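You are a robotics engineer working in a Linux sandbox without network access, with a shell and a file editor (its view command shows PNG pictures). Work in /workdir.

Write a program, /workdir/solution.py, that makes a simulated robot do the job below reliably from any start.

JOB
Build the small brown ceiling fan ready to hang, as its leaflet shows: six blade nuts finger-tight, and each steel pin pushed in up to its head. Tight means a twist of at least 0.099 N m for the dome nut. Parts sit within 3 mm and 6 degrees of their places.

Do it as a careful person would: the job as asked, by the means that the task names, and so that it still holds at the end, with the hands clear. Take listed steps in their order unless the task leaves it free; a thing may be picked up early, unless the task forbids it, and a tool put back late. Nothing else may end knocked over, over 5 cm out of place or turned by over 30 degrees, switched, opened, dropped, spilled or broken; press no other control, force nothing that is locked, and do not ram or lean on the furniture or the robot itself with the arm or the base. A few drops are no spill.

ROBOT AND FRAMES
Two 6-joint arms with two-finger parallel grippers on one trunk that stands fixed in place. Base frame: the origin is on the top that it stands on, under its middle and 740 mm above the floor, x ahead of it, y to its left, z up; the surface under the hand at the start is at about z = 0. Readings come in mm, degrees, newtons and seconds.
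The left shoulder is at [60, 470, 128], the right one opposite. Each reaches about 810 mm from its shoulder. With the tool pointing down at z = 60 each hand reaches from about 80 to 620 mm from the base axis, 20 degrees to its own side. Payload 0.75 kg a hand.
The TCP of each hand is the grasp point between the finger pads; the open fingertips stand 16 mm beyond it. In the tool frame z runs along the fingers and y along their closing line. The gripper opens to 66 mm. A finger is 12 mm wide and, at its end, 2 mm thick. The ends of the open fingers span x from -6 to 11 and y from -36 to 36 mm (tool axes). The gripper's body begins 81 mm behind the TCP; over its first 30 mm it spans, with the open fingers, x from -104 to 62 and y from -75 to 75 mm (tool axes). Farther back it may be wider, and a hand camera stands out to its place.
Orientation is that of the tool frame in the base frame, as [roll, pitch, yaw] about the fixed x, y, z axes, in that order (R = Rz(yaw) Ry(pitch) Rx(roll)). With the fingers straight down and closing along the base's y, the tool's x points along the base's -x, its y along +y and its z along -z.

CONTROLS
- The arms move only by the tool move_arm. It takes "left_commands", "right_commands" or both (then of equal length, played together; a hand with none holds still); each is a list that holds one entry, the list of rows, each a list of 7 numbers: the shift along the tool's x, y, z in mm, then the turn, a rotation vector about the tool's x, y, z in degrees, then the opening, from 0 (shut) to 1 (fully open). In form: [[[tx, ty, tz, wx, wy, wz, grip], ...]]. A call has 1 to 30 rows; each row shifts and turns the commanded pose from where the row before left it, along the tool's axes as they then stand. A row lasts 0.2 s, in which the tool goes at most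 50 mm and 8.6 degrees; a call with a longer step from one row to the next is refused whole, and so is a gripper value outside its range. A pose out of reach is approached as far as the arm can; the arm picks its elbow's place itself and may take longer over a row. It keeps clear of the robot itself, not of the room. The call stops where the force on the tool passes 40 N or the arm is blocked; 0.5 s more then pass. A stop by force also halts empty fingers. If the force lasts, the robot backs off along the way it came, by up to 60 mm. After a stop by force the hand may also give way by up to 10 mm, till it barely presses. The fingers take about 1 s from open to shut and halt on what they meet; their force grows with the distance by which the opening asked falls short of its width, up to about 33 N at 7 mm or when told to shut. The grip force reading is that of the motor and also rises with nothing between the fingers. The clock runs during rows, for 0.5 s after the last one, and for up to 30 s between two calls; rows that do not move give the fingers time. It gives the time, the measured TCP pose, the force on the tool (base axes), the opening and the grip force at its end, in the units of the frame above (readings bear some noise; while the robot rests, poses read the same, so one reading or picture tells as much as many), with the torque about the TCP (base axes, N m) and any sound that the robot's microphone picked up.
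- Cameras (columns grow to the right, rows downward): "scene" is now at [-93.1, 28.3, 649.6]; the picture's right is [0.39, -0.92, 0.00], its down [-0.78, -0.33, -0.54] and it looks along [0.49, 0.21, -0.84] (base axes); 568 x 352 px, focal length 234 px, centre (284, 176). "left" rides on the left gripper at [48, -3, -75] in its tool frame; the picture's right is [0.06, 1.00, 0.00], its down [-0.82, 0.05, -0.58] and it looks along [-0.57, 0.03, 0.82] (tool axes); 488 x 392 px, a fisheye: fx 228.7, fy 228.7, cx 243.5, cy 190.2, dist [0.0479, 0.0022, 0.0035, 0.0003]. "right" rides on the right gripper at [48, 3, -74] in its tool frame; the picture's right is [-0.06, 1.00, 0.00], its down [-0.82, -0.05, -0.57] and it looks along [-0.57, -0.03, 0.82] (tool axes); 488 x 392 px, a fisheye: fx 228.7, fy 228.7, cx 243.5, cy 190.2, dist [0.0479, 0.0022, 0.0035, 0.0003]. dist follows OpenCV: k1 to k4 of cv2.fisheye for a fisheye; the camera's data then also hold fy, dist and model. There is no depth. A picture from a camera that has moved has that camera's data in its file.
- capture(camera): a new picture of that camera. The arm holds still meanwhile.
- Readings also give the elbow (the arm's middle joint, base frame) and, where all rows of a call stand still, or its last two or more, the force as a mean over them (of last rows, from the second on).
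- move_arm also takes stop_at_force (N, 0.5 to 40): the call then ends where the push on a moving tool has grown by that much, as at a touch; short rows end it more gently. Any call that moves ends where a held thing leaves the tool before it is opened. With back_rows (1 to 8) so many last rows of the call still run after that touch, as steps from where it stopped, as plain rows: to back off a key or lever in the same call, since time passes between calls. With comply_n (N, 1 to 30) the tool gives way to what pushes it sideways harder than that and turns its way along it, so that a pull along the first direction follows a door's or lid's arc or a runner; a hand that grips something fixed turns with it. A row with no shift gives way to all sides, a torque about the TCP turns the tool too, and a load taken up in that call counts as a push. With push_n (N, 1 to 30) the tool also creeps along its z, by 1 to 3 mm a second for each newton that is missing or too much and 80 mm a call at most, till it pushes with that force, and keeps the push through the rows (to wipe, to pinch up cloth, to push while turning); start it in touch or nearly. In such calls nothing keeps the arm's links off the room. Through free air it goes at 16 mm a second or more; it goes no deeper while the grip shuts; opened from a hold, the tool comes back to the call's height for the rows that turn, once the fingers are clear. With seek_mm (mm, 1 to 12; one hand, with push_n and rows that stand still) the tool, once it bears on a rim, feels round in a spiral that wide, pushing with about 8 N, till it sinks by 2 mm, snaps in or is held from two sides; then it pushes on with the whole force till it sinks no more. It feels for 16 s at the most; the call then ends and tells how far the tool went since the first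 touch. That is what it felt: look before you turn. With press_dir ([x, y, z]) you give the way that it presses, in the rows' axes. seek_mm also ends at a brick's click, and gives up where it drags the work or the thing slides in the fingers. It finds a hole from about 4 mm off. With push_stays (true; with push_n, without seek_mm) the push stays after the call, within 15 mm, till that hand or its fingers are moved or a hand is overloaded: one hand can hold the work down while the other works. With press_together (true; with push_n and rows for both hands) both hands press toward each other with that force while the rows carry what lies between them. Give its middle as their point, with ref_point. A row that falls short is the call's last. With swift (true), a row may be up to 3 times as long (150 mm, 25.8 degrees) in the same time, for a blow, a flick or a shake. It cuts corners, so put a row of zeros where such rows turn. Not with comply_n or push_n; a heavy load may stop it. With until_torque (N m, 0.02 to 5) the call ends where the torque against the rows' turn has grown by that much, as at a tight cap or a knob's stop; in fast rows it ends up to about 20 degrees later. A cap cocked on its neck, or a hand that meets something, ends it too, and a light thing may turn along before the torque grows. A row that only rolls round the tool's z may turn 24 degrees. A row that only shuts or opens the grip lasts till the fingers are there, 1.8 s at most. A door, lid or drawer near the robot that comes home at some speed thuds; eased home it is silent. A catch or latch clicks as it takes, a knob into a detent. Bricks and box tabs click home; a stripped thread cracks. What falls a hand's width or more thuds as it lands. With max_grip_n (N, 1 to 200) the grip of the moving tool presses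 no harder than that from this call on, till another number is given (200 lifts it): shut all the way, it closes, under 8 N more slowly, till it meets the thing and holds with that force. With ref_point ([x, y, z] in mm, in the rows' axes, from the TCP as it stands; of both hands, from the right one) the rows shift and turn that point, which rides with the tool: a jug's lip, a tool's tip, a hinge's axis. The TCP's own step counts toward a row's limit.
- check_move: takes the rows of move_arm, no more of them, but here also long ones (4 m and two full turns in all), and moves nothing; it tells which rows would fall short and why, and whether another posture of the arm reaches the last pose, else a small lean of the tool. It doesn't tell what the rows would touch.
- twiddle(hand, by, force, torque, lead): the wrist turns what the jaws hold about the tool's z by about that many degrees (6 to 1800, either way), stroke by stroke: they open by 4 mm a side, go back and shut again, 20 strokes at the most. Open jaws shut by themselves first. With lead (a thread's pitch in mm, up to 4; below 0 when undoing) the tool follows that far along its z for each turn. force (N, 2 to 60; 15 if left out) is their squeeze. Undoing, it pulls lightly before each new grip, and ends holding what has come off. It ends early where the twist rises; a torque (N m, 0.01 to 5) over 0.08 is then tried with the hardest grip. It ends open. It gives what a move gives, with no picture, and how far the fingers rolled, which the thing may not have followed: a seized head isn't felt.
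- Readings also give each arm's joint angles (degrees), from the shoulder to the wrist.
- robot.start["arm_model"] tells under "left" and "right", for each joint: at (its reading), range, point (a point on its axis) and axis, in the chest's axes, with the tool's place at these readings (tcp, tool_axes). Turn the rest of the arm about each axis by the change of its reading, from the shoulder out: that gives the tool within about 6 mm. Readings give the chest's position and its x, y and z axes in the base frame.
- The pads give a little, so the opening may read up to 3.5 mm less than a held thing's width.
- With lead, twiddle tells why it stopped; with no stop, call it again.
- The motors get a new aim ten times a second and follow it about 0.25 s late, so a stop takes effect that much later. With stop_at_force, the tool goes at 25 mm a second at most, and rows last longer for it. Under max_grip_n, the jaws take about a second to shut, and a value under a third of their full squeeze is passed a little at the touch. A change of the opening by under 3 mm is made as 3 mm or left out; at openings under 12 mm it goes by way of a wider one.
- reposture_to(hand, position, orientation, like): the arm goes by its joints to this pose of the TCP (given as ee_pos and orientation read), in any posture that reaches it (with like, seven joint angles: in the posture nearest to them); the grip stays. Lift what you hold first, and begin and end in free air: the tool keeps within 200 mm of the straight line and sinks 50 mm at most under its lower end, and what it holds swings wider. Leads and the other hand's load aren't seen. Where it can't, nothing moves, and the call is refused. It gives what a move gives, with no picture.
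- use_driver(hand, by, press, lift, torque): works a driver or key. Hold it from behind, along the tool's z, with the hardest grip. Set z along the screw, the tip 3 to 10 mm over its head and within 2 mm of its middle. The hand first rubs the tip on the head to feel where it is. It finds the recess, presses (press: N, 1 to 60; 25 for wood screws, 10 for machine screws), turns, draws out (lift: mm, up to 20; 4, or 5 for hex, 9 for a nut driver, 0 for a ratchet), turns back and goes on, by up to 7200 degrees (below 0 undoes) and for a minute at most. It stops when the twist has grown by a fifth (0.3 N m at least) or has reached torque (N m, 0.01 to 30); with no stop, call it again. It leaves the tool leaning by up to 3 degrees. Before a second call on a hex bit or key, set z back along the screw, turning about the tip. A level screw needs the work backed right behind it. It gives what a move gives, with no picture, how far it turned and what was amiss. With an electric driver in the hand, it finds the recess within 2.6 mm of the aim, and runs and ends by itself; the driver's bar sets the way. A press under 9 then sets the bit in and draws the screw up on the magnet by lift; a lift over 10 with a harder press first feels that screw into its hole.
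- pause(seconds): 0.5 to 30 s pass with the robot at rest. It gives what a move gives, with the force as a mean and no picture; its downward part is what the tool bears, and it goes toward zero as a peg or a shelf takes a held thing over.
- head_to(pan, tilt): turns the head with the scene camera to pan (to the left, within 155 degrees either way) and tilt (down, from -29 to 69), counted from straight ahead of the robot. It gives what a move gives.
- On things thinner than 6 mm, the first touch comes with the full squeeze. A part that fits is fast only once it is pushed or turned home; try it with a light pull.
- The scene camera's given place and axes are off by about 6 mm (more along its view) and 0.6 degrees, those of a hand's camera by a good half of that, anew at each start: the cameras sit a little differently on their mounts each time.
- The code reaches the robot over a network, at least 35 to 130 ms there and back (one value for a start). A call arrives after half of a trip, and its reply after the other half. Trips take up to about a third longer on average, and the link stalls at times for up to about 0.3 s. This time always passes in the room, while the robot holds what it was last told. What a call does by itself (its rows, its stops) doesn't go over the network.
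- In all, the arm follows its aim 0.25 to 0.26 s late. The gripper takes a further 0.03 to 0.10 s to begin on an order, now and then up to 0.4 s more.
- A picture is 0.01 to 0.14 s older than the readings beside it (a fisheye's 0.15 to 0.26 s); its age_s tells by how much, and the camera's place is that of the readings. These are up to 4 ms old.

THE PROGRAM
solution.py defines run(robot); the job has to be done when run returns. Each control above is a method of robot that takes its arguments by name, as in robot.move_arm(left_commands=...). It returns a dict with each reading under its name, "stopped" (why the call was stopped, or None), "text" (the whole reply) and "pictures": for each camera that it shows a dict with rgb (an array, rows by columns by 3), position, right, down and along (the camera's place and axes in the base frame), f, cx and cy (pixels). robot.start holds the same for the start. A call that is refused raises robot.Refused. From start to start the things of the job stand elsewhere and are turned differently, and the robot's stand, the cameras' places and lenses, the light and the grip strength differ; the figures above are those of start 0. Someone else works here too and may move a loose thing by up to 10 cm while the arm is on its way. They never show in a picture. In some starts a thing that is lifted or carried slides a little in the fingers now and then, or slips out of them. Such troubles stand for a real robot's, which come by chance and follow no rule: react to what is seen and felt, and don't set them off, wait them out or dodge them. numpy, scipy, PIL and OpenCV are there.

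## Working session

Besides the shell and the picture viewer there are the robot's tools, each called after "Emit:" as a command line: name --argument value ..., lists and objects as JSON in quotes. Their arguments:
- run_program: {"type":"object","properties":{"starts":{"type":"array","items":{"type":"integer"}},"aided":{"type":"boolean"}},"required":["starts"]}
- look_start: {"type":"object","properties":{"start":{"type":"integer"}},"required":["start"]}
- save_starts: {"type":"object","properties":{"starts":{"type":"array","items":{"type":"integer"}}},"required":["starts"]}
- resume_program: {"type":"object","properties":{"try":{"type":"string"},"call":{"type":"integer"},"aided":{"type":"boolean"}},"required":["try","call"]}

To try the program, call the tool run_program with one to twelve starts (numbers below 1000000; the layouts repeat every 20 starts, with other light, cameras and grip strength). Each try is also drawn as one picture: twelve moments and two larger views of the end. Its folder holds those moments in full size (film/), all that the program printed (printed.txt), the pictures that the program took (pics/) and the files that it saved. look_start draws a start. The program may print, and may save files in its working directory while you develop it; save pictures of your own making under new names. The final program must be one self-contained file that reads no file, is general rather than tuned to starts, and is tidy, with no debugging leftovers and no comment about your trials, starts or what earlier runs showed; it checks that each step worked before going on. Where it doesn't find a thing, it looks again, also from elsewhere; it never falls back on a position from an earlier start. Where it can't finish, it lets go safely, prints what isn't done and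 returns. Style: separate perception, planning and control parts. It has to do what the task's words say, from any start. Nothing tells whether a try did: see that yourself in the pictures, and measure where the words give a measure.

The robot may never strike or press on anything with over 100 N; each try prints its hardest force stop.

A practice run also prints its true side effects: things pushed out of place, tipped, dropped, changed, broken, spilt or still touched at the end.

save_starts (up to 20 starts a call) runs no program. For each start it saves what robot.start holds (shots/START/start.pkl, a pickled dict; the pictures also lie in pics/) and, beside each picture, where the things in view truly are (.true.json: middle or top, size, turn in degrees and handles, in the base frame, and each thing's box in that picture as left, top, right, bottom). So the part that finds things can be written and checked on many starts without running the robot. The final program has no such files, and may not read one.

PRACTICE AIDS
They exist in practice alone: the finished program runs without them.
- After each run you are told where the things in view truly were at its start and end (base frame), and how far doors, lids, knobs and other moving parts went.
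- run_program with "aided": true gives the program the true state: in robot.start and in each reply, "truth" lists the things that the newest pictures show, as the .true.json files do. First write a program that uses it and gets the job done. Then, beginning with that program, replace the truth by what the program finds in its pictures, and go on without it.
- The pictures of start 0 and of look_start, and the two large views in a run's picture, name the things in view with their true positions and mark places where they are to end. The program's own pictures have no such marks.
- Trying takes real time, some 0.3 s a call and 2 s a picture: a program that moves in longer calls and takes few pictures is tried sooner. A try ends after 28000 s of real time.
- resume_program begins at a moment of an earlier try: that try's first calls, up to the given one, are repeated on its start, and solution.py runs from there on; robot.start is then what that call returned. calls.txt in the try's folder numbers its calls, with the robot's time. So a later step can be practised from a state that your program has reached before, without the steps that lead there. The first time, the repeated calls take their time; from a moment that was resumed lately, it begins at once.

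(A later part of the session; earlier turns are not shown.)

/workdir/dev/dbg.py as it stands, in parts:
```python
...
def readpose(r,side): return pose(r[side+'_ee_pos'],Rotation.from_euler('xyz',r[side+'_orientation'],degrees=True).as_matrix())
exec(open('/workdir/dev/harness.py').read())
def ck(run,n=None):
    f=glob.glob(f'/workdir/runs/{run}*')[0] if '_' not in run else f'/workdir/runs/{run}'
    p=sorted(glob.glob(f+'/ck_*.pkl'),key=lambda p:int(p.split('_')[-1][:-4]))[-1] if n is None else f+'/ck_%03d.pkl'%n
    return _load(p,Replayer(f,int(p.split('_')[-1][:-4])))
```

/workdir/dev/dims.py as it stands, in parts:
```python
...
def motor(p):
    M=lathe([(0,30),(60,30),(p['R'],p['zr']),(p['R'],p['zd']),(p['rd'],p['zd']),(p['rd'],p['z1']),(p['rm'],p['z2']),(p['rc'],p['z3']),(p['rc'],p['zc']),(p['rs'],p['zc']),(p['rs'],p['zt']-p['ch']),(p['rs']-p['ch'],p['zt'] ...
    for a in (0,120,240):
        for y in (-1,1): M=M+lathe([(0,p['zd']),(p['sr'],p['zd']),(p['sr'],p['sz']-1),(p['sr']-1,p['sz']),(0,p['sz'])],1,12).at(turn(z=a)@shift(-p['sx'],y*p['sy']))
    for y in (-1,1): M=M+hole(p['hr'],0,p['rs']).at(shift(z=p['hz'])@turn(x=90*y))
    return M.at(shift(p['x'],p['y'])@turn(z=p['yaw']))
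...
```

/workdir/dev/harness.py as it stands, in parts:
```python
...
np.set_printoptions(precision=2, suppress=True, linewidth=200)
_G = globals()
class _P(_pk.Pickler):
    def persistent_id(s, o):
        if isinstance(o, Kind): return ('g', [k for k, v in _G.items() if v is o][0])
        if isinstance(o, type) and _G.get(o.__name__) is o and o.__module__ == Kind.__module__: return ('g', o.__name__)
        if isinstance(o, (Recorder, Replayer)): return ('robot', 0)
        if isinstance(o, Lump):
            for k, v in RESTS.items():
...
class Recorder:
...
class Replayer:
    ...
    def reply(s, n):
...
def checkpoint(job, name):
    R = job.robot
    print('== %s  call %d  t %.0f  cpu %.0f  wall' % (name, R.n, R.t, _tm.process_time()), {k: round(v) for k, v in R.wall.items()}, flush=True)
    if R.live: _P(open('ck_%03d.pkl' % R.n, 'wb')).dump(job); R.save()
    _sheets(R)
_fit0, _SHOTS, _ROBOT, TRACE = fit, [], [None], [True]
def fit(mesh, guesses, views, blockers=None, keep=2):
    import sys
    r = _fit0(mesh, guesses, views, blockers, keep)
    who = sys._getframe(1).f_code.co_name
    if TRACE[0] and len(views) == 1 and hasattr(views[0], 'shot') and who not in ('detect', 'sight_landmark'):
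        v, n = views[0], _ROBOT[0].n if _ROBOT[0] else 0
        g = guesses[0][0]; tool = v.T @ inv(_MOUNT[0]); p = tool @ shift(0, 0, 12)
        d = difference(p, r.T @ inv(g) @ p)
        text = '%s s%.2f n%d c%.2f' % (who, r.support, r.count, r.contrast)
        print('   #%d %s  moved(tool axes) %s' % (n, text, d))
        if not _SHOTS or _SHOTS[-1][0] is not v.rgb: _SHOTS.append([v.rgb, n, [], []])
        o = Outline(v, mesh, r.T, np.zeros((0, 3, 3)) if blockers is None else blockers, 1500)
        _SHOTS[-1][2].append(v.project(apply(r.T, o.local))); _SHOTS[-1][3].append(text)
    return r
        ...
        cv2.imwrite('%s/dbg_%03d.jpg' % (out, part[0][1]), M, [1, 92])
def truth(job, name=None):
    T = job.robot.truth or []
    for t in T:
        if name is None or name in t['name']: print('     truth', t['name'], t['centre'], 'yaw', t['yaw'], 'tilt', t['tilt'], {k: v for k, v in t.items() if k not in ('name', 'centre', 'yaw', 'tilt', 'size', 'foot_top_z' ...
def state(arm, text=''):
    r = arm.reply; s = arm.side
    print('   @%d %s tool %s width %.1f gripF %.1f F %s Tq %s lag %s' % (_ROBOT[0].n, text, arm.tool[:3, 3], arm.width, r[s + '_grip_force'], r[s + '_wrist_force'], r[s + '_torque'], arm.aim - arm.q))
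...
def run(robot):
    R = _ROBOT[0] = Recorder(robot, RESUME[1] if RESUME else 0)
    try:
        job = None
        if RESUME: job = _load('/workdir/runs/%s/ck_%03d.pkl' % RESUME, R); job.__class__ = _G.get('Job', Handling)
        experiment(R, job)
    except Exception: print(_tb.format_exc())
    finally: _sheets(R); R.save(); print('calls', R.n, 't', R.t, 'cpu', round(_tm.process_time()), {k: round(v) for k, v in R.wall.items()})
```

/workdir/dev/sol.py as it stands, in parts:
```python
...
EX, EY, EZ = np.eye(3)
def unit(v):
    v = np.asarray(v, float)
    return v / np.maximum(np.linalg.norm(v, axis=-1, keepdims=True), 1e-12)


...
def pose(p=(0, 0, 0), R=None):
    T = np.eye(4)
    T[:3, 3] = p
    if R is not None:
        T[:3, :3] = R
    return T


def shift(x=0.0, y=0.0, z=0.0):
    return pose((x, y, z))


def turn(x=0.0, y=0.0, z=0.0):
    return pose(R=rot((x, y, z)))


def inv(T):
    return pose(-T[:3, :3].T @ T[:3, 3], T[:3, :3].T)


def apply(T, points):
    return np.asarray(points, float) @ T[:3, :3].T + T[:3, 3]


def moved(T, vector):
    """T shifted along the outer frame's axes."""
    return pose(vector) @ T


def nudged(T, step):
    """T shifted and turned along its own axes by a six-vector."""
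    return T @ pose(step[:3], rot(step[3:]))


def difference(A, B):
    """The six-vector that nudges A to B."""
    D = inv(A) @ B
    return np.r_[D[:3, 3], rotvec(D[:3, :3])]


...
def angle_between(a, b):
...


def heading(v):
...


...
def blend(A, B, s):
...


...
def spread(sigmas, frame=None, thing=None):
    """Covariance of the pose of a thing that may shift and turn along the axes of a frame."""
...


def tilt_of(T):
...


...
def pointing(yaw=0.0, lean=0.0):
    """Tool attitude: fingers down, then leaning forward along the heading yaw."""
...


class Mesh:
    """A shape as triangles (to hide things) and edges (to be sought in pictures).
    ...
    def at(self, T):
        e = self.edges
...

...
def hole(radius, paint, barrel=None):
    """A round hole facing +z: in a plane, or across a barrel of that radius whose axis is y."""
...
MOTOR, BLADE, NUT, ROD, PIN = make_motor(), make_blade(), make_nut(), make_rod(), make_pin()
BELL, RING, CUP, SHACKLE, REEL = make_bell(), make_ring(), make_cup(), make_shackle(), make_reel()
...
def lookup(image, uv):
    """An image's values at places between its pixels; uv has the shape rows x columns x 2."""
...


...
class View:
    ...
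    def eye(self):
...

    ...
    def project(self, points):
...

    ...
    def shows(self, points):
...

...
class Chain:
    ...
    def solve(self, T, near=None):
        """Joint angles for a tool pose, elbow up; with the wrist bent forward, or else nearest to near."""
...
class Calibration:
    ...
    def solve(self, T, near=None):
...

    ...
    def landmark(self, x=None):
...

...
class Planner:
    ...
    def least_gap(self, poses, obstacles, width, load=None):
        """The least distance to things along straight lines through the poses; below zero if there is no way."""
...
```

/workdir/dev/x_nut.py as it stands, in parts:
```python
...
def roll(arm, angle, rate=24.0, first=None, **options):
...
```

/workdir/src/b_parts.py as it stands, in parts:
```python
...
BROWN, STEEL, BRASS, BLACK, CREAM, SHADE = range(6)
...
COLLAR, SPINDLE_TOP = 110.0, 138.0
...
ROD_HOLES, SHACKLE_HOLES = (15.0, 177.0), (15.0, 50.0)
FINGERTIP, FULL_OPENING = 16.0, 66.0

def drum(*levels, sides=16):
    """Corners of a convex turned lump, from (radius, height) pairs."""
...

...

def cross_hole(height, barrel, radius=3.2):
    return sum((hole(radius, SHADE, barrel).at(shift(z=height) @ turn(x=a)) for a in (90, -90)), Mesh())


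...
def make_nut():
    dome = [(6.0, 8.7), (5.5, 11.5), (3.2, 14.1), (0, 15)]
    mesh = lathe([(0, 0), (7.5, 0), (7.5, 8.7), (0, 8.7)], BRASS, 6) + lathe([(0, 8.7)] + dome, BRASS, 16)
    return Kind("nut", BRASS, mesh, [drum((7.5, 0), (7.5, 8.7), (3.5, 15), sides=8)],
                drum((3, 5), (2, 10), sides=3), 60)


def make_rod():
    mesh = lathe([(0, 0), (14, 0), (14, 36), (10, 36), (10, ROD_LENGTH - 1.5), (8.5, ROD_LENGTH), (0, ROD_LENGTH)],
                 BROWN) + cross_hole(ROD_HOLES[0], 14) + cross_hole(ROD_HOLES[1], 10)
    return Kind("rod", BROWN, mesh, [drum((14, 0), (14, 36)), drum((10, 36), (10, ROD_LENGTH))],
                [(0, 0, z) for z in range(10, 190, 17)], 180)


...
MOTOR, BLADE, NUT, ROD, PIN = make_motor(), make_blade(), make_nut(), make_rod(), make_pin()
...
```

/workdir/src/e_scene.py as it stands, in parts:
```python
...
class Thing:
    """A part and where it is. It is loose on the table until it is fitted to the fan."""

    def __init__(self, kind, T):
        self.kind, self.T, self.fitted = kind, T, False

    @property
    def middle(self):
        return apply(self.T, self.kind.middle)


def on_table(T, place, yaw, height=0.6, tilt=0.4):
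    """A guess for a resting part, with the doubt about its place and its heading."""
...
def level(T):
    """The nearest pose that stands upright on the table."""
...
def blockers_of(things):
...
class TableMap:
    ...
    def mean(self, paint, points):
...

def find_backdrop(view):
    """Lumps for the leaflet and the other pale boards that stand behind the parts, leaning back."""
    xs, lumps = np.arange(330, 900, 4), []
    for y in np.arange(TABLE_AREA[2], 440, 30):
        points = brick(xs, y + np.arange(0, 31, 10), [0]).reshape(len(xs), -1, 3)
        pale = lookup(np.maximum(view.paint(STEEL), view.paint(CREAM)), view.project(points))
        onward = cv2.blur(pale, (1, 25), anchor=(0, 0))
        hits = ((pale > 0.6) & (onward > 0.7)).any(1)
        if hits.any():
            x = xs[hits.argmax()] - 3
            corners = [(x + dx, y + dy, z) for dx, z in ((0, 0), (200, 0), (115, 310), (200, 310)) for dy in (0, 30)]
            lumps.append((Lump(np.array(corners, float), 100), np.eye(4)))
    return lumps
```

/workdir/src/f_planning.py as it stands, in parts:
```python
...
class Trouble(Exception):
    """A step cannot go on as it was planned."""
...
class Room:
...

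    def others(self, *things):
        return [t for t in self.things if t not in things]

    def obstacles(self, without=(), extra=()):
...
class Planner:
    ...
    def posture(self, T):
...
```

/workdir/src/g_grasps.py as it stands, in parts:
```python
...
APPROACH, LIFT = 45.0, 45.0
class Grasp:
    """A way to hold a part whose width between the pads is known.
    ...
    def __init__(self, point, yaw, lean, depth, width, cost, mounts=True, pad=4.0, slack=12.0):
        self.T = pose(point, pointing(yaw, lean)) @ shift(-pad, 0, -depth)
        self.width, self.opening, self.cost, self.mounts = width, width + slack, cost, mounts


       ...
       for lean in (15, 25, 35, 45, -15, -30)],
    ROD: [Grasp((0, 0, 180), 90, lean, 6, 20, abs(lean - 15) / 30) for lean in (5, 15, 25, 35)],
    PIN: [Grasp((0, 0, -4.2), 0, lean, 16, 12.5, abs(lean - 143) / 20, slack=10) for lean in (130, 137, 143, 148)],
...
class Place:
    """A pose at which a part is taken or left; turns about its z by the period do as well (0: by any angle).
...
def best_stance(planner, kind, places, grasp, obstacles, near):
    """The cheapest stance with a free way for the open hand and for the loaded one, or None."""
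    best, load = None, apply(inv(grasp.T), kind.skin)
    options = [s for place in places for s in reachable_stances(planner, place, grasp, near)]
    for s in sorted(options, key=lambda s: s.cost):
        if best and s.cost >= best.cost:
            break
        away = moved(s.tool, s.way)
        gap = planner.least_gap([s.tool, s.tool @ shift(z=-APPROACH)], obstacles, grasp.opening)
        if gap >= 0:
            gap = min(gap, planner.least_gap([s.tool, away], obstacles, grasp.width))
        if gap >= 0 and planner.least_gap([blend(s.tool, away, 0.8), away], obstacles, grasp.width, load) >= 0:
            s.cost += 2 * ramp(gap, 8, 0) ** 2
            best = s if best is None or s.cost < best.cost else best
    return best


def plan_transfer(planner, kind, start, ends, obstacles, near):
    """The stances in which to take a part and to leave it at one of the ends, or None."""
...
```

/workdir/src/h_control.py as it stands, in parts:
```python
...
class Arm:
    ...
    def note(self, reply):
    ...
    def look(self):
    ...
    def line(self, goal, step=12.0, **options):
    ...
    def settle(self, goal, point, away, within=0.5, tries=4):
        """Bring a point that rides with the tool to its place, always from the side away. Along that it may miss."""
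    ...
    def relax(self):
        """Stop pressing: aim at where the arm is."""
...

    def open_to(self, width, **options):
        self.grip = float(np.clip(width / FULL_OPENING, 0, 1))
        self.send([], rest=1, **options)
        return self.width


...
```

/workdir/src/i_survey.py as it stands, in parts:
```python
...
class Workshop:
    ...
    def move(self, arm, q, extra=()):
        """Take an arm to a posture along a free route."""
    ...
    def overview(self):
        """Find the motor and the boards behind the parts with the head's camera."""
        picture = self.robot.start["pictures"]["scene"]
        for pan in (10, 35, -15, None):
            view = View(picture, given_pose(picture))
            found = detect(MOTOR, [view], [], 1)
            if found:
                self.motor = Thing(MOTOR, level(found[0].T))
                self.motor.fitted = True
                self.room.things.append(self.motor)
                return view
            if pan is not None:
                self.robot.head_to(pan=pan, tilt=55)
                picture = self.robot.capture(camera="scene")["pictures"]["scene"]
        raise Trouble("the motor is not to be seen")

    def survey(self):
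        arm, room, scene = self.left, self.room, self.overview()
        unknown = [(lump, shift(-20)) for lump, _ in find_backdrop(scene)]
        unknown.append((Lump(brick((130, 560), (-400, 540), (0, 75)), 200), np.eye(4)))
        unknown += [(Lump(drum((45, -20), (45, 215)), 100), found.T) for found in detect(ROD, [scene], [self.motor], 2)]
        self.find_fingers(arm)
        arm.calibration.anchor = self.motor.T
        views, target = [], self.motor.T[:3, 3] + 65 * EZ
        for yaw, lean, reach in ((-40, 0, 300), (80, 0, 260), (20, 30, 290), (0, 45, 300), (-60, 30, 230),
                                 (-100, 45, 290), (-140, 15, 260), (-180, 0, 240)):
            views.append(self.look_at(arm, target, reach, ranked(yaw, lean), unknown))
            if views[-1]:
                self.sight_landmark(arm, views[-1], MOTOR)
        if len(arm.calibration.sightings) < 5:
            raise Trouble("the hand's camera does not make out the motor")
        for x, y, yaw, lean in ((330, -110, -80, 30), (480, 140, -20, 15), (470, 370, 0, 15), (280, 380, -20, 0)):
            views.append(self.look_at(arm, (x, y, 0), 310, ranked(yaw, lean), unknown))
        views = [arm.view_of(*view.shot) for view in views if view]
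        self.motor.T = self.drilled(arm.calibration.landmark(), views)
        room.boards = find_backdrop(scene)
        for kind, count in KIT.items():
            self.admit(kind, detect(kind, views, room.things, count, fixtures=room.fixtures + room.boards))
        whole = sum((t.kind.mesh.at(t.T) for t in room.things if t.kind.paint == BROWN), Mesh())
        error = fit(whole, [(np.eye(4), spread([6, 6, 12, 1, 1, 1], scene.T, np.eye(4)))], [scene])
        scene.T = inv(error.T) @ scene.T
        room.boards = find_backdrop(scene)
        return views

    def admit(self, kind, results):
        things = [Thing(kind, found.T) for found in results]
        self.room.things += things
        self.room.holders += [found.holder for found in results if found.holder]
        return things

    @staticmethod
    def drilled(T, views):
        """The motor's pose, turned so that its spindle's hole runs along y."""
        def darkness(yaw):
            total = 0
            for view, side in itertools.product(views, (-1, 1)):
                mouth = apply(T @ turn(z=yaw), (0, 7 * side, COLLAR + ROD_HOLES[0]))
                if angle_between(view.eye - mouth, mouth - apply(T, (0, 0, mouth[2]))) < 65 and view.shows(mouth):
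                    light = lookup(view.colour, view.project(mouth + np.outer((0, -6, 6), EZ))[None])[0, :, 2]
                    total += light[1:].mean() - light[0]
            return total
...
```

```bash
cd /workdir && python - <<'E'
import re
def sub(f,a,b,n=1):
    s=open(f).read(); assert a in s,(f,a); open(f,'w').write(s.replace(a,b,n))
# parts
sub('src/b_parts.py','''def cross_hole(height, barrel, radius=3.2):
    return sum((hole(radius, SHADE, barrel).at(shift(z=height) @ turn(x=a)) for a in (90, -90)), Mesh())''',
'''def cross_hole(height, barrel, paint=SHADE):
    return sum((hole(3.2, paint, barrel).at(shift(z=height) @ turn(x=a)) for a in (90, -90)), Mesh())''')
sub('src/b_parts.py','cross_hole(ROD_HOLES[1], 10)','cross_hole(ROD_HOLES[1], 10, STEEL)')
sub('src/b_parts.py','''    dome = [(6.0, 8.7), (5.5, 11.5), (3.2, 14.1), (0, 15)]''','''    dome = [(6.25 * np.cos(a), 8.75 + 6.25 * np.sin(a)) for a in np.linspace(0, np.pi / 2, 7)]''')
# hole finder
sub('src/e_scene.py','''def find_backdrop(view):''','''def drilled(T, holes, views, yaws):
    """T turned by that one of the yaws which lays its y along some cross holes: pairs of height and barrel radius."""
    disc = np.vstack([drum((1.2, 0), sides=4), drum((2.6, 0), sides=8)])

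    def plainness(yaw):
        total = 0.0
        for (height, barrel), side, view in itertools.product(holes, (-1, 1), views):
            X = T @ turn(z=yaw)
            mouth = apply(X, np.c_[disc[:, 0], side * np.sqrt(barrel ** 2 - disc[:, 0] ** 2), height + disc[:, 1]])
            sight = view.eye - mouth.mean(0)
            if angle_between(sight, side * X[:3, 1]) < 68 and view.shows(mouth).all():
                colours = lookup(view.colour, view.project(mouth + np.outer((0, -7, 7), X[:3, 2])[:, None]))
                contrast = np.linalg.norm((colours[1:] - colours[0]) * (3, 1.5, 1), axis=2).min(0)
                total += np.minimum(contrast, 0.8).mean() / np.linalg.norm(sight)
        return total
    return T @ turn(z=max(yaws, key=plainness))


def find_backdrop(view):''')
s=open('src/i_survey.py').read(); s=s[:s.index('\n    @staticmethod\n    def drilled')]
s=s.replace("self.drilled(arm.calibration.landmark(), views)","drilled(arm.calibration.landmark(), SPINDLE_BORES, views, (0, 120, 240))")
open('src/i_survey.py','w').write(s)
sub('src/b_parts.py','FINGERTIP, FULL_OPENING','SPINDLE_BORES, ROD_BORES = [(COLLAR + ROD_HOLES[0], 7.5)], list(zip(ROD_HOLES, (14, 10)))\nFINGERTIP, FULL_OPENING')
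sub('src/g_grasps.py','''        if gap >= 0 and planner.least_gap([blend(s.tool, away, 0.8), away], obstacles, grasp.width, load) >= 0:''',
'''        loaded = [blend(s.tool, away, 0.1), away] if places[0].way is None else [away]
        if gap >= 0 and planner.least_gap(loaded, obstacles, grasp.width, load) >= 0:''')
sub('src/g_grasps.py','''    ROD: [Grasp((0, 0, 180), 90, lean, 6, 20, abs(lean - 15) / 30) for lean in (5, 15, 25, 35)],''',
'''    ROD: [Grasp((0, 0, z), yaw, lean, 6, 20, (z - 110) / 100 + (75 - lean) / 50 + abs(yaw + 45) / 60)
          for z, lean in ((110, 65), (125, 75), (150, 75), (150, 55), (170, 35)) for yaw in (-15, -30, -45, -60)],''')
E
cat > /tmp/a.py <<'E'
exec(open('/workdir/dev/dbg.py').read())
for s in range(1,9):
    job=ck('019_start%d'%s); rod=[t for t in job.room.things if t.kind is ROD][0]
    t=time.time(); T=drilled(shift(*rod.T[:3,3]),ROD_BORES,job.views,range(-90,90,2)); M=drilled(job.motor.T,SPINDLE_BORES,job.views,(0,120,240))
    print(s,heading(T[:3,0]),heading(job.motor.T[:3,0]),heading(M[:3,0]),time.time()-t)
E
python /tmp/a.py
```

```text
1 0.0 -0.9828034691464556 -0.9828034691464556 0.21049237251281738
2 -6.000000000000001 -0.38400650020464755 -0.38400650020464755 0.20379233360290527
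3 -6.000000000000001 -0.4315989209943589 -0.4315989209943589 0.2058401107788086
4 6.000000000000001 0.9288785438580831 0.9288785438580831 0.20447874069213867
5 4.0 0.2142185725269843 0.2142185725269843 0.20262527465820312
6 0.0 -1.1809666286515386 -1.1809666286515386 0.20315146446228027
7 -2.0 -1.3702324490428737 -1.3702324490428737 0.1976468563079834
8 -4.0 0.22926467055773664 0.22926467055773664 0.20228028297424316
```

```bash
cd /workdir && python - <<'E'
def sub(f,a,b,n=1):
    s=open(f).read(); assert a in s,(f,a); open(f,'w').write(s.replace(a,b,n))
sub('src/h_control.py','''    def open_to(self, width, **options):''','''    def roll(self, angle, width=None, rate=24.0, rest=0, nudge=(0, 0, 0), **options):
        """Turn the last joint alone, after setting the fingers and shifting the aim. Tells whether it was stopped."""
        rows, tool = [], self.chain.tool(self.aim)
        if width is not None:
            self.grip = width / FULL_OPENING
            rows.append([0.0] * 6 + [self.grip])
        if np.any(nudge):
            rows.append([*map(float, tool[:3, :3].T @ nudge), 0.0, 0.0, 0.0, self.grip])
        n = int(np.ceil(abs(angle) / rate))
        rows += [[0.0] * 5 + [float(angle / n), self.grip]] * n + [[0.0] * 6 + [self.grip]] * rest
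        self.note(self.robot.move_arm(**{self.side + "_commands": [rows]}, **options))
        self.aim = self.chain.solve(moved(tool, nudge), self.aim) + angle * np.eye(6)[5]
        if self.reply["stopped"]:
            self.aim = self.q.copy()
        return bool(self.reply["stopped"])

    def open_to(self, width, **options):''')
sub('src/i_survey.py','''        whole = sum(''','''        for rod in room.loose(ROD):
            rod.T = drilled(rod.T, ROD_BORES, views, range(0, 180, 2))
        whole = sum(''')
sub('src/f_planning.py','''    def others(self, *things):''','''    def loose(self, kind=None):
        return [t for t in self.things if not t.fitted and kind in (None, t.kind)]

    def others(self, *things):''')
sub('src/e_scene.py','''    """A part and where it is. It is loose on the table until it is fitted to the fan."""''',
'''    """A part and where it is. It is loose until it is fitted to the fan, and firm once it has no play there."""''')
sub('src/e_scene.py','self.kind, self.T, self.fitted = kind, T, False','self.kind, self.T, self.fitted, self.firm = kind, T, False, False')
sub('src/i_survey.py','self.motor.fitted = True','self.motor.fitted = self.motor.firm = True')
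E
cat > src/j_handling.py <<'E'


# ======================================================================================
# Control: taking, carrying and leaving parts under the eye of the hand's camera
# ======================================================================================

class Hold:
    """A part in the fingers: its pose in the tool's axes, now and at first, and the opening that it makes."""

    def __init__(self, thing, grasp, T, width):
        self.thing, self.grasp, self.T, self.first, self.width = thing, grasp, T, T, width

    @property
    def skin(self):
        return apply(self.T, self.thing.kind.skin)


def fit_near_or_far(mesh, T, near, far, view, blockers=None):
    """A fit within the near covariance, unless one within the far covariance is clearly better."""
    found = fit(mesh, [(T, near)], [view], blockers)
    if found.support < 0.85:
        other = fit(mesh, [(T, far)], [view], blockers, keep=3)
        if other.score > found.score + 0.07:
            return other
    return found


class Handling(Workshop):
    """Moves parts about."""

    def go_to(self, arm, tool):
        q = arm.planner.posture(tool)
        if q is None:
            raise Trouble("a pose is out of reach")
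        self.move(arm, q)

    def see_loose(self, thing, view):
        """Fit a resting part near where it is thought to be."""
        guesses = [on_table(thing.T, 2.5, 0.1 if not thing.kind.period and tilt_of(thing.T) < 5 else 4)]
        return fit(thing.kind.mesh, guesses, [view], blockers_of(self.room.others(thing)))

    def see_held(self, arm, view):
        hold, tool = arm.hold, arm.tool
        guess, pads = tool @ hold.first, tool @ shift(4, 0, 8)
        near, far = (spread(s, pads, guess) for s in ([0.8, 0.6, 0.6, 1, 2.5, 1.5], [3, 0.8, 4, 2, 7, 2.5]))
        found = fit_near_or_far(hold.thing.kind.mesh, guess, near, far, view)
        if found.support > 0.45:
            hold.T = inv(tool) @ found.T
        hold.thing.T = tool @ hold.T
        return found

    def see_fan(self, view):
        """Follow the fan over the table. Gives the motor's pose as it seems here, with the arm's own errors."""
        firm, motor = [t for t in self.room.things if t.firm], self.motor.T
        error = spread([0.5] * 3 + [0.15] * 3, view.T, motor)
        near, far = (error + spread([s, s, 0, 0, 0, s]) for s in (1.2, 5))
        mesh = sum((t.kind.mesh.at(inv(motor) @ t.T) for t in firm), Mesh())
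        found = fit_near_or_far(mesh, motor, near, far, view, blockers_of(self.room.others(*firm)))
        if found.support < 0.45 or found.count < 30:
            return motor
        change = level(found.T) @ inv(motor)
        for thing in self.room.things:
            if thing.fitted:
                thing.T = change @ thing.T
        return found.T

    def see_fitted(self, thing, view, sigmas, pivot=np.eye(4)):
        """Fit a part of the fan that has play about a pivot in its own frame."""
        C = spread(sigmas, thing.T @ pivot, thing.T) + spread([0.4] * 3 + [0.1] * 3, view.T, thing.T)
        return fit(thing.kind.mesh, [(thing.T, C)], [view], blockers_of(self.room.others(thing)))

    def take(self, arm, thing, stance):
        grasp = stance.grasp
        turning = inv(thing.T) @ stance.T
        arm.grip = grasp.opening / FULL_OPENING
        self.go_to(arm, stance.tool @ shift(z=-APPROACH))
        found = self.see_loose(thing, arm.look())
        thing.T = found.T
        tool = thing.T @ turning @ grasp.T
        arm.line(tool @ shift(z=-4), 9)
        arm.settle(tool @ shift(z=-4), (0, 0, 12), -tool[:3, 2], 0.6)
        arm.line(arm.tool @ shift(z=difference(arm.tool, tool)[2]), 3, touching=True)
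        thing.T = thing.T @ turning
        width = arm.open_to(0, max_grip_n=200)
        seen = inv(arm.tool) @ thing.T
        arm.hold = Hold(thing, grasp, moved(seen, -EY * apply(seen, grasp.point)[1]), width)
        arm.line(moved(arm.tool, stance.way), 8)
        self.see_held(arm, arm.look())

    def align(self, arm, seat, offset, reference=None):
        """Hold the part at an offset from its seat, as pictures show the two. Gives the seat's pose."""
        self.go_to(arm, moved(self.motor.T @ seat, offset) @ inv(arm.hold.T))
        for _ in range(3):
            view = arm.look()
            self.see_held(arm, view)
            goal = (reference or self.see_fan)(view) @ seat
            step = difference(arm.tool, moved(goal, offset) @ inv(arm.hold.T))
            if np.linalg.norm(step[:3]) < 8 and np.linalg.norm(step[3:]) < 4:
                break
            arm.line(nudged(arm.tool, step))
        return goal

    @staticmethod
    def poise(arm, goal, way, point, within=0.5):
        """Stop the held part short of its place by that way, with a point of it exactly in line."""
        tool = moved(goal, way) @ inv(arm.hold.T)
        arm.line(moved(tool, 6 * unit(way)), 9, rest=0)
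        arm.line(tool, 4)
        return arm.settle(tool, apply(arm.hold.T, point), way, within)

    @staticmethod
    def advance(arm, goal, way, short, step=3.0, **options):
        """Go straight on against a way till the held part is that short of its place. Gives the distance left."""
        def left():
            return ((arm.tool @ arm.hold.T)[:3, 3] - goal[:3, 3]) @ unit(way)
        arm.line(moved(arm.tool, unit(way) * (short - left())), step, touching=True, **options)
        return left()

    @staticmethod
    def let_go(arm):
        hold, arm.hold = arm.hold, None
        hold.thing.T = arm.tool @ hold.T
        arm.relax()
        arm.open_to(hold.grasp.opening)
        arm.line(arm.tool @ shift(z=-APPROACH), 8)
E
python - <<'E'
def sub(f,a,b,n=1):
    s=open(f).read(); assert a in s,(f,a); open(f,'w').write(s.replace(a,b,n))
sub('/workdir/src/g_grasps.py','''        self.T = pose(point, pointing(yaw, lean)) @ shift(-pad, 0, -depth)''','''        self.point, self.T = point, pose(point, pointing(yaw, lean)) @ shift(-pad, 0, -depth)''')
# harness: log to file
s=open('/workdir/dev/harness.py').read()
s=s.replace("_G = globals()\n","""_G = globals()
import builtins as _bi
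_LOG = [None]
def print(*a, **k):
    k.pop('flush', None)
    _bi.print(*a, **k, file=_LOG[0], flush=True)
""")
s=s.replace("""    R = _ROBOT[0] = Recorder(robot, RESUME[1] if RESUME else 0)""","""    R = _ROBOT[0] = Recorder(robot, RESUME[1] if RESUME else 0); _LOG[0] = open('log.txt', 'w')""")
s=s.replace("except Exception: print(_tb.format_exc())","except Exception: print(_tb.format_exc()); _bi.print(_tb.format_exc()[-300:])")
s=s.replace("who = sys._getframe(1).f_code.co_name","who = sys._getframe(1).f_code.co_name\n    if who == 'fit_near_or_far': who = sys._getframe(2).f_code.co_name + ('+far' if keep == 3 else '')")
s=s.replace("""        if name is None or name in t['name']: print(""","""        if (name is None or name in t['name']) and (t['centre'][2] > low): print(""").replace("def truth(job, name=None):","def truth(job, name=None, low=-99):")
s=s.replace("""'yaw', t['yaw'], 'tilt', t['tilt'], {k: v for k, v in t.items() if k not in ('name', 'centre', 'yaw', 'tilt', 'size', 'foot_top_z', 'box')})""","""'yaw', t['yaw'], 'tilt', t['tilt'])""")
open('/workdir/dev/harness.py','w').write(s)
E
cat > dev/x1.py <<'E'
RESUME=('019_start2',24)
def patch(job):
    for t in job.room.things: t.firm=t.kind is MOTOR
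    for rod in job.room.loose(ROD): rod.T=drilled(rod.T,ROD_BORES,job.views,range(0,180,2))
    del job.views
def fetch(job,kind,seat,period,way,which=0):
    arm=job.left; t=job.room.loose(kind)[which]
    a,b=plan_transfer(arm.planner,kind,Place(t.T,kind.period if kind not in (PIN,REEL) else 0),[Place(job.motor.T@seat,period,way)],job.room.obstacles([t]),arm.q)
    print('plan',kind.name,'lean',angle_between(a.tool[:3,2],-EZ),'heading',heading(a.tool[:3,2]),heading(b.tool[:3,2]),'point',a.grasp.point,'costs',a.cost,b.cost)
    seat=inv(job.motor.T)@b.T
    job.take(arm,t,a); state(arm,'taken'); print('in hand',difference(inv(a.grasp.T),arm.hold.T))
    return t,seat
def experiment(R, job):
    patch(job); arm=job.left
    rod,seat=fetch(job,ROD,shift(z=COLLAR),180,50*EZ); truth(job,'rod')
    checkpoint(job,'rod taken')
    goal=job.align(arm,seat,50*EZ); truth(job,'rod'); print(rod.middle,heading(rod.T[:3,0]))
    job.poise(arm,goal,32*EZ,(0,0,0)); v=arm.look(); job.see_held(arm,v); job.see_fan(v); truth(job,'rod'); truth(job,'motor'); print(rod.middle,job.motor.T[:3,3])
    checkpoint(job,'rod poised')
    print(job.advance(arm,goal,EZ,21)); state(arm)
    print(job.advance(arm,goal,EZ,-0.5,4)); state(arm); job.see_held(arm,arm.look()); truth(job,'rod'); truth(job,'motor')
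    job.let_go(arm); rod.fitted=True; rod.T=job.motor.T@seat
    v=arm.look(); job.see_fan(v); f=job.see_fitted(rod,v,[.2,.2,.3,.7,.7,6],shift(z=14)); truth(job,'rod'); truth(job,'motor'); print(difference(job.motor.T@seat,f.T))
    checkpoint(job,'rod on')
    pin,seat=fetch(job,PIN,shift(0,14,125)@turn(x=90),0,55*EY); truth(job,'pin')
    checkpoint(job,'pin taken')
    goal=job.align(arm,seat,55*EY); truth(job,'pin',50); print(pin.middle)
    job.poise(arm,goal,42*EY,(0,0,38)); v=arm.look(); job.see_held(arm,v); job.see_fan(v);  f=job.see_fitted(rod,v,[.2,.2,.3,.7,.7,6],shift(z=14)); truth(job,'pin',50); print(pin.middle,difference(job.motor.T@shift(z=110),f.T))
    checkpoint(job,'pin poised')
    for short in (32,26,18,10,4,0):
        print(short,job.advance(arm,goal,EY,short)); state(arm); v=arm.look(); job.see_held(arm,v); job.see_fan(v); truth(job,None,80)
        checkpoint(job,'pin %d'%short)
E
tools/build.sh dev/harness.py dev/x1.py
```

```text
(no output)
```

Emit:
resume_program --try "019_start2" --call 24 --aided true

```text
start 2: the program ran to its end; ended at 125 s after 60 calls; force stops 0; side effects: sf pin is still touched; picture: runs/020_start2/film.png
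truly, at the start (base frame, mm): short fan blade middle [315.0, -2.0, 8.0], turned 4.0 degrees; short fan blade middle [362.0, -120.0, 8.0], turned 2.0 degrees; short fan blade middle [323.0, -239.0, 8.0], turned 2.0 degrees; down rod middle [385.0, 490.0, 105.0], turned -90.0 degrees; steel pin middle [440.0, 410.0, 15.0], turned -177.0 degrees; bell canopy middle [165.0, 229.0, 33.0], turned -103.0 degrees; trim ring middle [318.0, 296.0, 6.0], turned -63.0 degrees; cup canopy middle [231.0, 444.0, 27.0], turned -58.0 degrees; shackle middle [392.0, 382.0, 31.0], turned -94.0 degrees; steel pin middle [480.0, 410.0, 15.0], turned -3.0 degrees; rubber reel middle [430.0, 335.0, 23.0], turned 0.0 degrees; steel pin middle [520.0, 410.0, 15.0], turned -177.0 degrees; dome nut middle [389.0, 240.0, 8.0], turned -114.0 degrees; dome nut middle [479.0, 292.0, 8.0], turned -71.0 degrees; dome nut middle [490.0, 226.0, 8.0], turned -114.0 degrees; dome nut middle [460.0, 149.0, 8.0], turned -99.0 degrees
truly, at the end (base frame, mm): short fan blade middle [315.0, -2.0, 8.0], turned 4.0 degrees; short fan blade middle [362.0, -120.0, 8.0], turned 2.0 degrees; short fan blade middle [323.0, -239.0, 8.0], turned 2.0 degrees; down rod middle [464.0, 193.0, 55.0], turned -58.0 degrees; steel pin middle [339.0, 165.0, 123.0], turned 76.0 degrees; bell canopy middle [165.0, 229.0, 33.0], turned -103.0 degrees; trim ring middle [318.0, 296.0, 6.0], turned -63.0 degrees; cup canopy middle [231.0, 444.0, 27.0], turned -58.0 degrees; shackle middle [392.0, 382.0, 31.0], turned -94.0 degrees; steel pin middle [480.0, 410.0, 15.0], turned -3.0 degrees; rubber reel middle [430.0, 335.0, 23.0], turned 0.0 degrees; steel pin middle [520.0, 410.0, 15.0], turned -177.0 degrees; dome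 nut middle [490.0, 226.0, 8.0], turned -114.0 degrees; dome nut middle [460.0, 149.0, 8.0], turned -99.0 degrees; dome nut middle [513.0, 35.0, 8.0], turned -82.0 degrees; studded fan motor middle [336.0, 148.0, 86.0], turned -89.0 degrees
```

```bash
cd /workdir; cat runs/020*/log.txt | cut -c1-200; tools/dbg.sh 020
```

```text
plan rod lean 54.99999999999999 heading -66.41195722429563 -60.384006500204634 point (0, 0, 150) costs 0.4176978434461812 0.517752874584477
   #27 see_loose s0.95 n237 c0.97  moved(tool axes) [ 1.39 -1.26 -3.53 -4.25 -0.02 -2.82]
   settle 4 calls -> 0.92
   #36 see_held s0.93 n274 c0.68  moved(tool axes) [-1.07 -0.15  0.48 -0.51 -0.09 -0.12]
   @36 taken tool [382.85 491.01 208.19] width 20.1 gripF 33.0 F [1.2, 0.3, -5.6] Tq [0.0, -0.08, 0.13] lag [-0.27 -0.92 -0.73  0.28  0.14 -0.4 ]
in hand [ 0.69 -1.45  1.77 -0.23 -0.2   0.73]
     truth down rod [383.0, 488.0, 148.0] yaw -90.0 tilt 0
== rod taken  call 36  t 61  cpu 1  wall {'move_arm': 20, 'capture': 3}
   #39 see_held s0.93 n275 c0.63  moved(tool axes) [-0.6   0.06  0.21 -1.02  0.69 -0.37]
   #39 see_fan s0.00 n0 c0.00  moved(tool axes) [0. 0. 0. 0. 0. 0.]
   #39 see_fan+far s0.00 n0 c0.00  moved(tool axes) [0. 0. 0. 0. 0. 0.]
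     truth down rod [336.0, 149.0, 253.0] yaw -90.0 tilt 1
[333.06 149.75 251.46] -0.009724495261352524
   settle 4 calls -> 2.75
   #46 see_held s0.93 n276 c0.63  moved(tool axes) [-0.67  0.03  0.3  -0.89  0.37 -0.29]
   #46 see_fan s0.00 n0 c0.00  moved(tool axes) [0. 0. 0. 0. 0. 0.]
   #46 see_fan+far s0.00 n0 c0.00  moved(tool axes) [0. 0. 0. 0. 0. 0.]
     truth down rod [339.0, 150.0, 237.0] yaw -91.0 tilt 0
[336.18 149.91 235.49] [334.88 147.43   0.  ]
== rod poised  call 46  t 75  cpu 2  wall {'move_arm': 39, 'capture': 6}
27.527306002956962
   @47  tool [339.3  152.32 292.46] width 20.1 gripF 32.8 F [1.3, -0.5, 8.5] Tq [0.11, 0.2, -0.05] lag [-0.23  0.32  0.92  0.14  0.67  0.34]
26.82447506291477
   @48  tool [345.89 151.18 290.93] width 20.1 gripF 33.4 F [3.0, -1.3, 20.3] Tq [-0.05, 0.24, -0.07] lag [-0.3   1.34  2.38  0.59  1.    1.87]
   #49 see_held s0.94 n263 c0.53  moved(tool axes) [ 1.24 -0.45  0.8   1.18  7.71 -0.27]
     truth down rod [348.0, 150.0, 233.0] yaw -90.0 tilt 3
   #53 see_fan s0.00 n0 c0.00  moved(tool axes) [ 0.  0.  0. -0.  0.  0.]
   #53 see_fan+far s0.00 n0 c0.00  moved(tool axes) [ 0.  0.  0. -0.  0.  0.]
   #53 see_fitted s0.31 n162 c0.08  moved(tool axes) [-1.56  1.27  2.9   3.01  0.73  1.48]
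     truth down rod [463.0, 194.0, 55.0] yaw -56.0 tilt 120
[-0.62  0.27 -0.21  0.51  0.52 -3.35]
== rod on  call 53  t 85  cpu 2  wall {'move_arm': 51, 'capture': 9}
plan pin lean 53.000000000000014 heading -88.87176128679138 -90.38400650020466 point (0, 0, -4.2) costs 1.9432015077377682 1.500576259402547
   #55 see_loose s0.83 n65 c0.87  moved(tool axes) [-4.46  3.64  4.31  1.12 -0.3   0.84]
   settle 1 calls -> 0.66
   #61 see_held s0.97 n42 c0.52  moved(tool axes) [-0.32 -0.18 -0.23  0.35 -2.01 -0.36]
   @61 taken tool [443.3  429.45  71.75] width 11.5 gripF 33.0 F [0.1, -1.1, -3.2] Tq [0.01, -0.08, 0.08] lag [-0.16 -1.28 -0.19  0.08 -0.07 -0.06]
in hand [-0.36 -0.21 -0.83  0.06 -2.23 -0.82]
     truth steel pin [439.0, 409.0, 59.0] yaw 3.0 tilt 90
     truth steel pin [480.0, 410.0, 15.0] yaw -3.0 tilt 90
     truth steel pin [520.0, 410.0, 15.0] yaw -177.0 tilt 90
== pin taken  call 61  t 98  cpu 2  wall {'move_arm': 64, 'capture': 12}
   #64 see_held s1.00 n33 c0.63  moved(tool axes) [ 0.36 -0.06  0.31 -0.08  6.76 -0.32]
   #64 see_fan s0.81 n535 c0.68  moved(tool axes) [-1.18  0.67 -0.35  0.04 -0.04  0.13]
   #64 see_fan+far s0.81 n535 c0.69  moved(tool axes) [-1.18  0.67 -0.34  0.04 -0.04  0.13]
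   #66 see_held s1.00 n31 c0.40  moved(tool axes) [ 0.21 -0.06  0.45 -0.13  6.51 -0.28]
   #66 see_fan s0.80 n538 c0.58  moved(tool axes) [-1.11  0.54 -0.49  0.07  0.02  0.12]
   #66 see_fan+far s0.80 n538 c0.58  moved(tool axes) [-1.11  0.54 -0.47  0.08  0.02  0.12]
     truth steel pin [335.0, 208.0, 125.0] yaw 64.0 tilt 97
[336.74 201.3  124.14]
   settle 3 calls -> 0.56
   #72 see_held s1.00 n32 c0.35  moved(tool axes) [ 0.17 -0.06  0.48 -0.22  6.41 -0.34]
   #72 see_fan s0.78 n469 c0.58  moved(tool axes) [-0.8  -0.44 -0.68 -0.09  0.08  0.12]
   #72 see_fan+far s0.78 n469 c0.58  moved(tool axes) [-0.8  -0.44 -0.68 -0.1   0.08  0.13]
   #72 see_fitted s0.27 n215 c-0.00  moved(tool axes) [-0.41  3.43 -0.14  1.48 -0.32  1.03]
     truth steel pin [334.0, 197.0, 127.0] yaw 65.0 tilt 96
[335.87 190.14 125.29] [ 1.79 -0.05  0.73 -0.3  -0.13 -1.8 ]
== pin poised  call 72  t 111  cpu 3  wall {'move_arm': 79, 'capture': 17}
32 32.26778957821608
   @73  tool [336.04 207.76 136.09] width 11.5 gripF 32.5 F [-4.3, 2.4, -0.1] Tq [0.02, 0.02, -0.16] lag [-0.18  0.39 -0.61  0.21 -0.03 -0.4 ]
   #74 see_held s1.00 n31 c0.33  moved(tool axes) [ 0.18 -0.1   0.5  -0.09  6.48 -0.27]
   #74 see_fan s0.77 n433 c0.55  moved(tool axes) [-0.98 -0.09 -0.46 -0.12  0.1   0.06]
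   #74 see_fan+far s0.77 n433 c0.55  moved(tool axes) [-0.98 -0.09 -0.45 -0.12  0.11  0.06]
     truth steel pin [335.0, 187.0, 126.0] yaw 66.0 tilt 97
== pin 32  call 74  t 113  cpu 3  wall {'move_arm': 81, 'capture': 18}
26 26.48298918817298
   @75  tool [337.43 201.95 134.4 ] width 11.5 gripF 33.2 F [-2.9, 2.4, -0.1] Tq [-0.01, 0.06, -0.15] lag [-0.22  0.1  -0.2  -0.38 -0.19 -0.17]
   #76 see_held s1.00 n32 c0.37  moved(tool axes) [ 0.19 -0.07  0.48 -0.06  6.47 -0.3 ]
   #76 see_fan s0.73 n414 c0.56  moved(tool axes) [-0.9  -0.54 -0.36 -0.08  0.12  0.08]
   #76 see_fan+far s0.74 n416 c0.55  moved(tool axes) [-0.89 -0.55 -0.4  -0.06  0.08  0.12]
     truth steel pin [336.0, 181.0, 124.0] yaw 66.0 tilt 97
== pin 26  call 76  t 115  cpu 3  wall {'move_arm': 83, 'capture': 19}
18 18.098605256803324
   @77  tool [337.2  193.55 132.51] width 11.5 gripF 32.6 F [-4.2, 1.9, 0.2] Tq [0.0, 0.0, -0.1] lag [-0.12  0.2  -0.35 -0.3  -0.21 -0.16]
   #78 see_held s0.91 n41 c0.26  moved(tool axes) [-0.89 -0.27 -0.78  0.39 -0.05  0.49]
   #78 see_fan s0.74 n390 c0.55  moved(tool axes) [-1.19 -0.   -0.3  -0.03  0.13  0.09]
   #78 see_fan+far s0.75 n389 c0.54  moved(tool axes) [-1.19  0.01 -0.31 -0.02  0.12  0.08]
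     truth steel pin [336.0, 173.0, 122.0] yaw 69.0 tilt 98
== pin 18  call 78  t 118  cpu 3  wall {'move_arm': 85, 'capture': 21}
10 14.162750892134085
   @79  tool [337.58 189.56 130.81] width 11.5 gripF 32.8 F [-8.0, 9.2, 3.0] Tq [-0.03, 0.08, -0.28] lag [-0.73  0.56 -0.76 -0.6  -0.32 -0.48]
   #80 see_held s0.86 n46 c0.00  moved(tool axes) [-1.49 -0.94 -1.05  1.65 -3.34  3.06]
   #80 see_fan s0.72 n384 c0.53  moved(tool axes) [-1.   -0.08 -0.16 -0.1   0.18  0.11]
   #80 see_fan+far s0.72 n384 c0.53  moved(tool axes) [-1.   -0.08 -0.16 -0.1   0.17  0.11]
     truth steel pin [336.0, 169.0, 122.0] yaw 78.0 tilt 101
== pin 10  call 80  t 120  cpu 3  wall {'move_arm': 88, 'capture': 22}
4 11.227980926037873
   @81  tool [339.37 186.86 130.32] width 11.5 gripF 32.7 F [-11.1, 14.7, 8.3] Tq [0.14, 0.05, -0.4] lag [-1.44  0.66 -0.75 -0.79 -1.   -0.91]
   #82 see_held s1.00 n33 c-0.30  moved(tool axes) [ 0.24  0.09  0.97 -0.07  6.44 -0.06]
   #82 see_fan s0.65 n375 c0.48  moved(tool axes) [-1.36  0.18  0.35 -0.06  0.11 -0.06]
   #82 see_fan+far s0.63 n383 c0.48  moved(tool axes) [-1.66  0.15  0.21 -0.05  0.14 -0.01]
     truth steel pin [338.0, 167.0, 122.0] yaw 82.0 tilt 103
== pin 4  call 82  t 122  cpu 4  wall {'move_arm': 91, 'capture': 24}
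0 8.548945989758408
   @83  tool [342.04 184.38 131.44] width 12.0 gripF 33.3 F [-12.0, 17.7, 10.5] Tq [0.16, 0.04, -0.49] lag [-1.65  0.97 -0.84 -0.83 -0.99 -1.26]
   #84 see_held s0.93 n38 c-0.12  moved(tool axes) [ 0.16  0.32  0.81 -0.45  6.24 -0.39]
   #84 see_fan s0.56 n373 c0.32  moved(tool axes) [-1.09  0.35  0.2  -0.68 -0.14 -0.64]
   #84 see_fan+far s0.54 n373 c0.39  moved(tool axes) [-2.23  0.47 -0.12 -0.61 -0.05 -0.66]
     truth steel pin [339.0, 165.0, 123.0] yaw 77.0 tilt 102
== pin 0  call 84  t 125  cpu 4  wall {'move_arm': 94, 'capture': 25}
calls 84 t 124.6 cpu 4 {'move_arm': 94, 'capture': 25}
17 tiles
```

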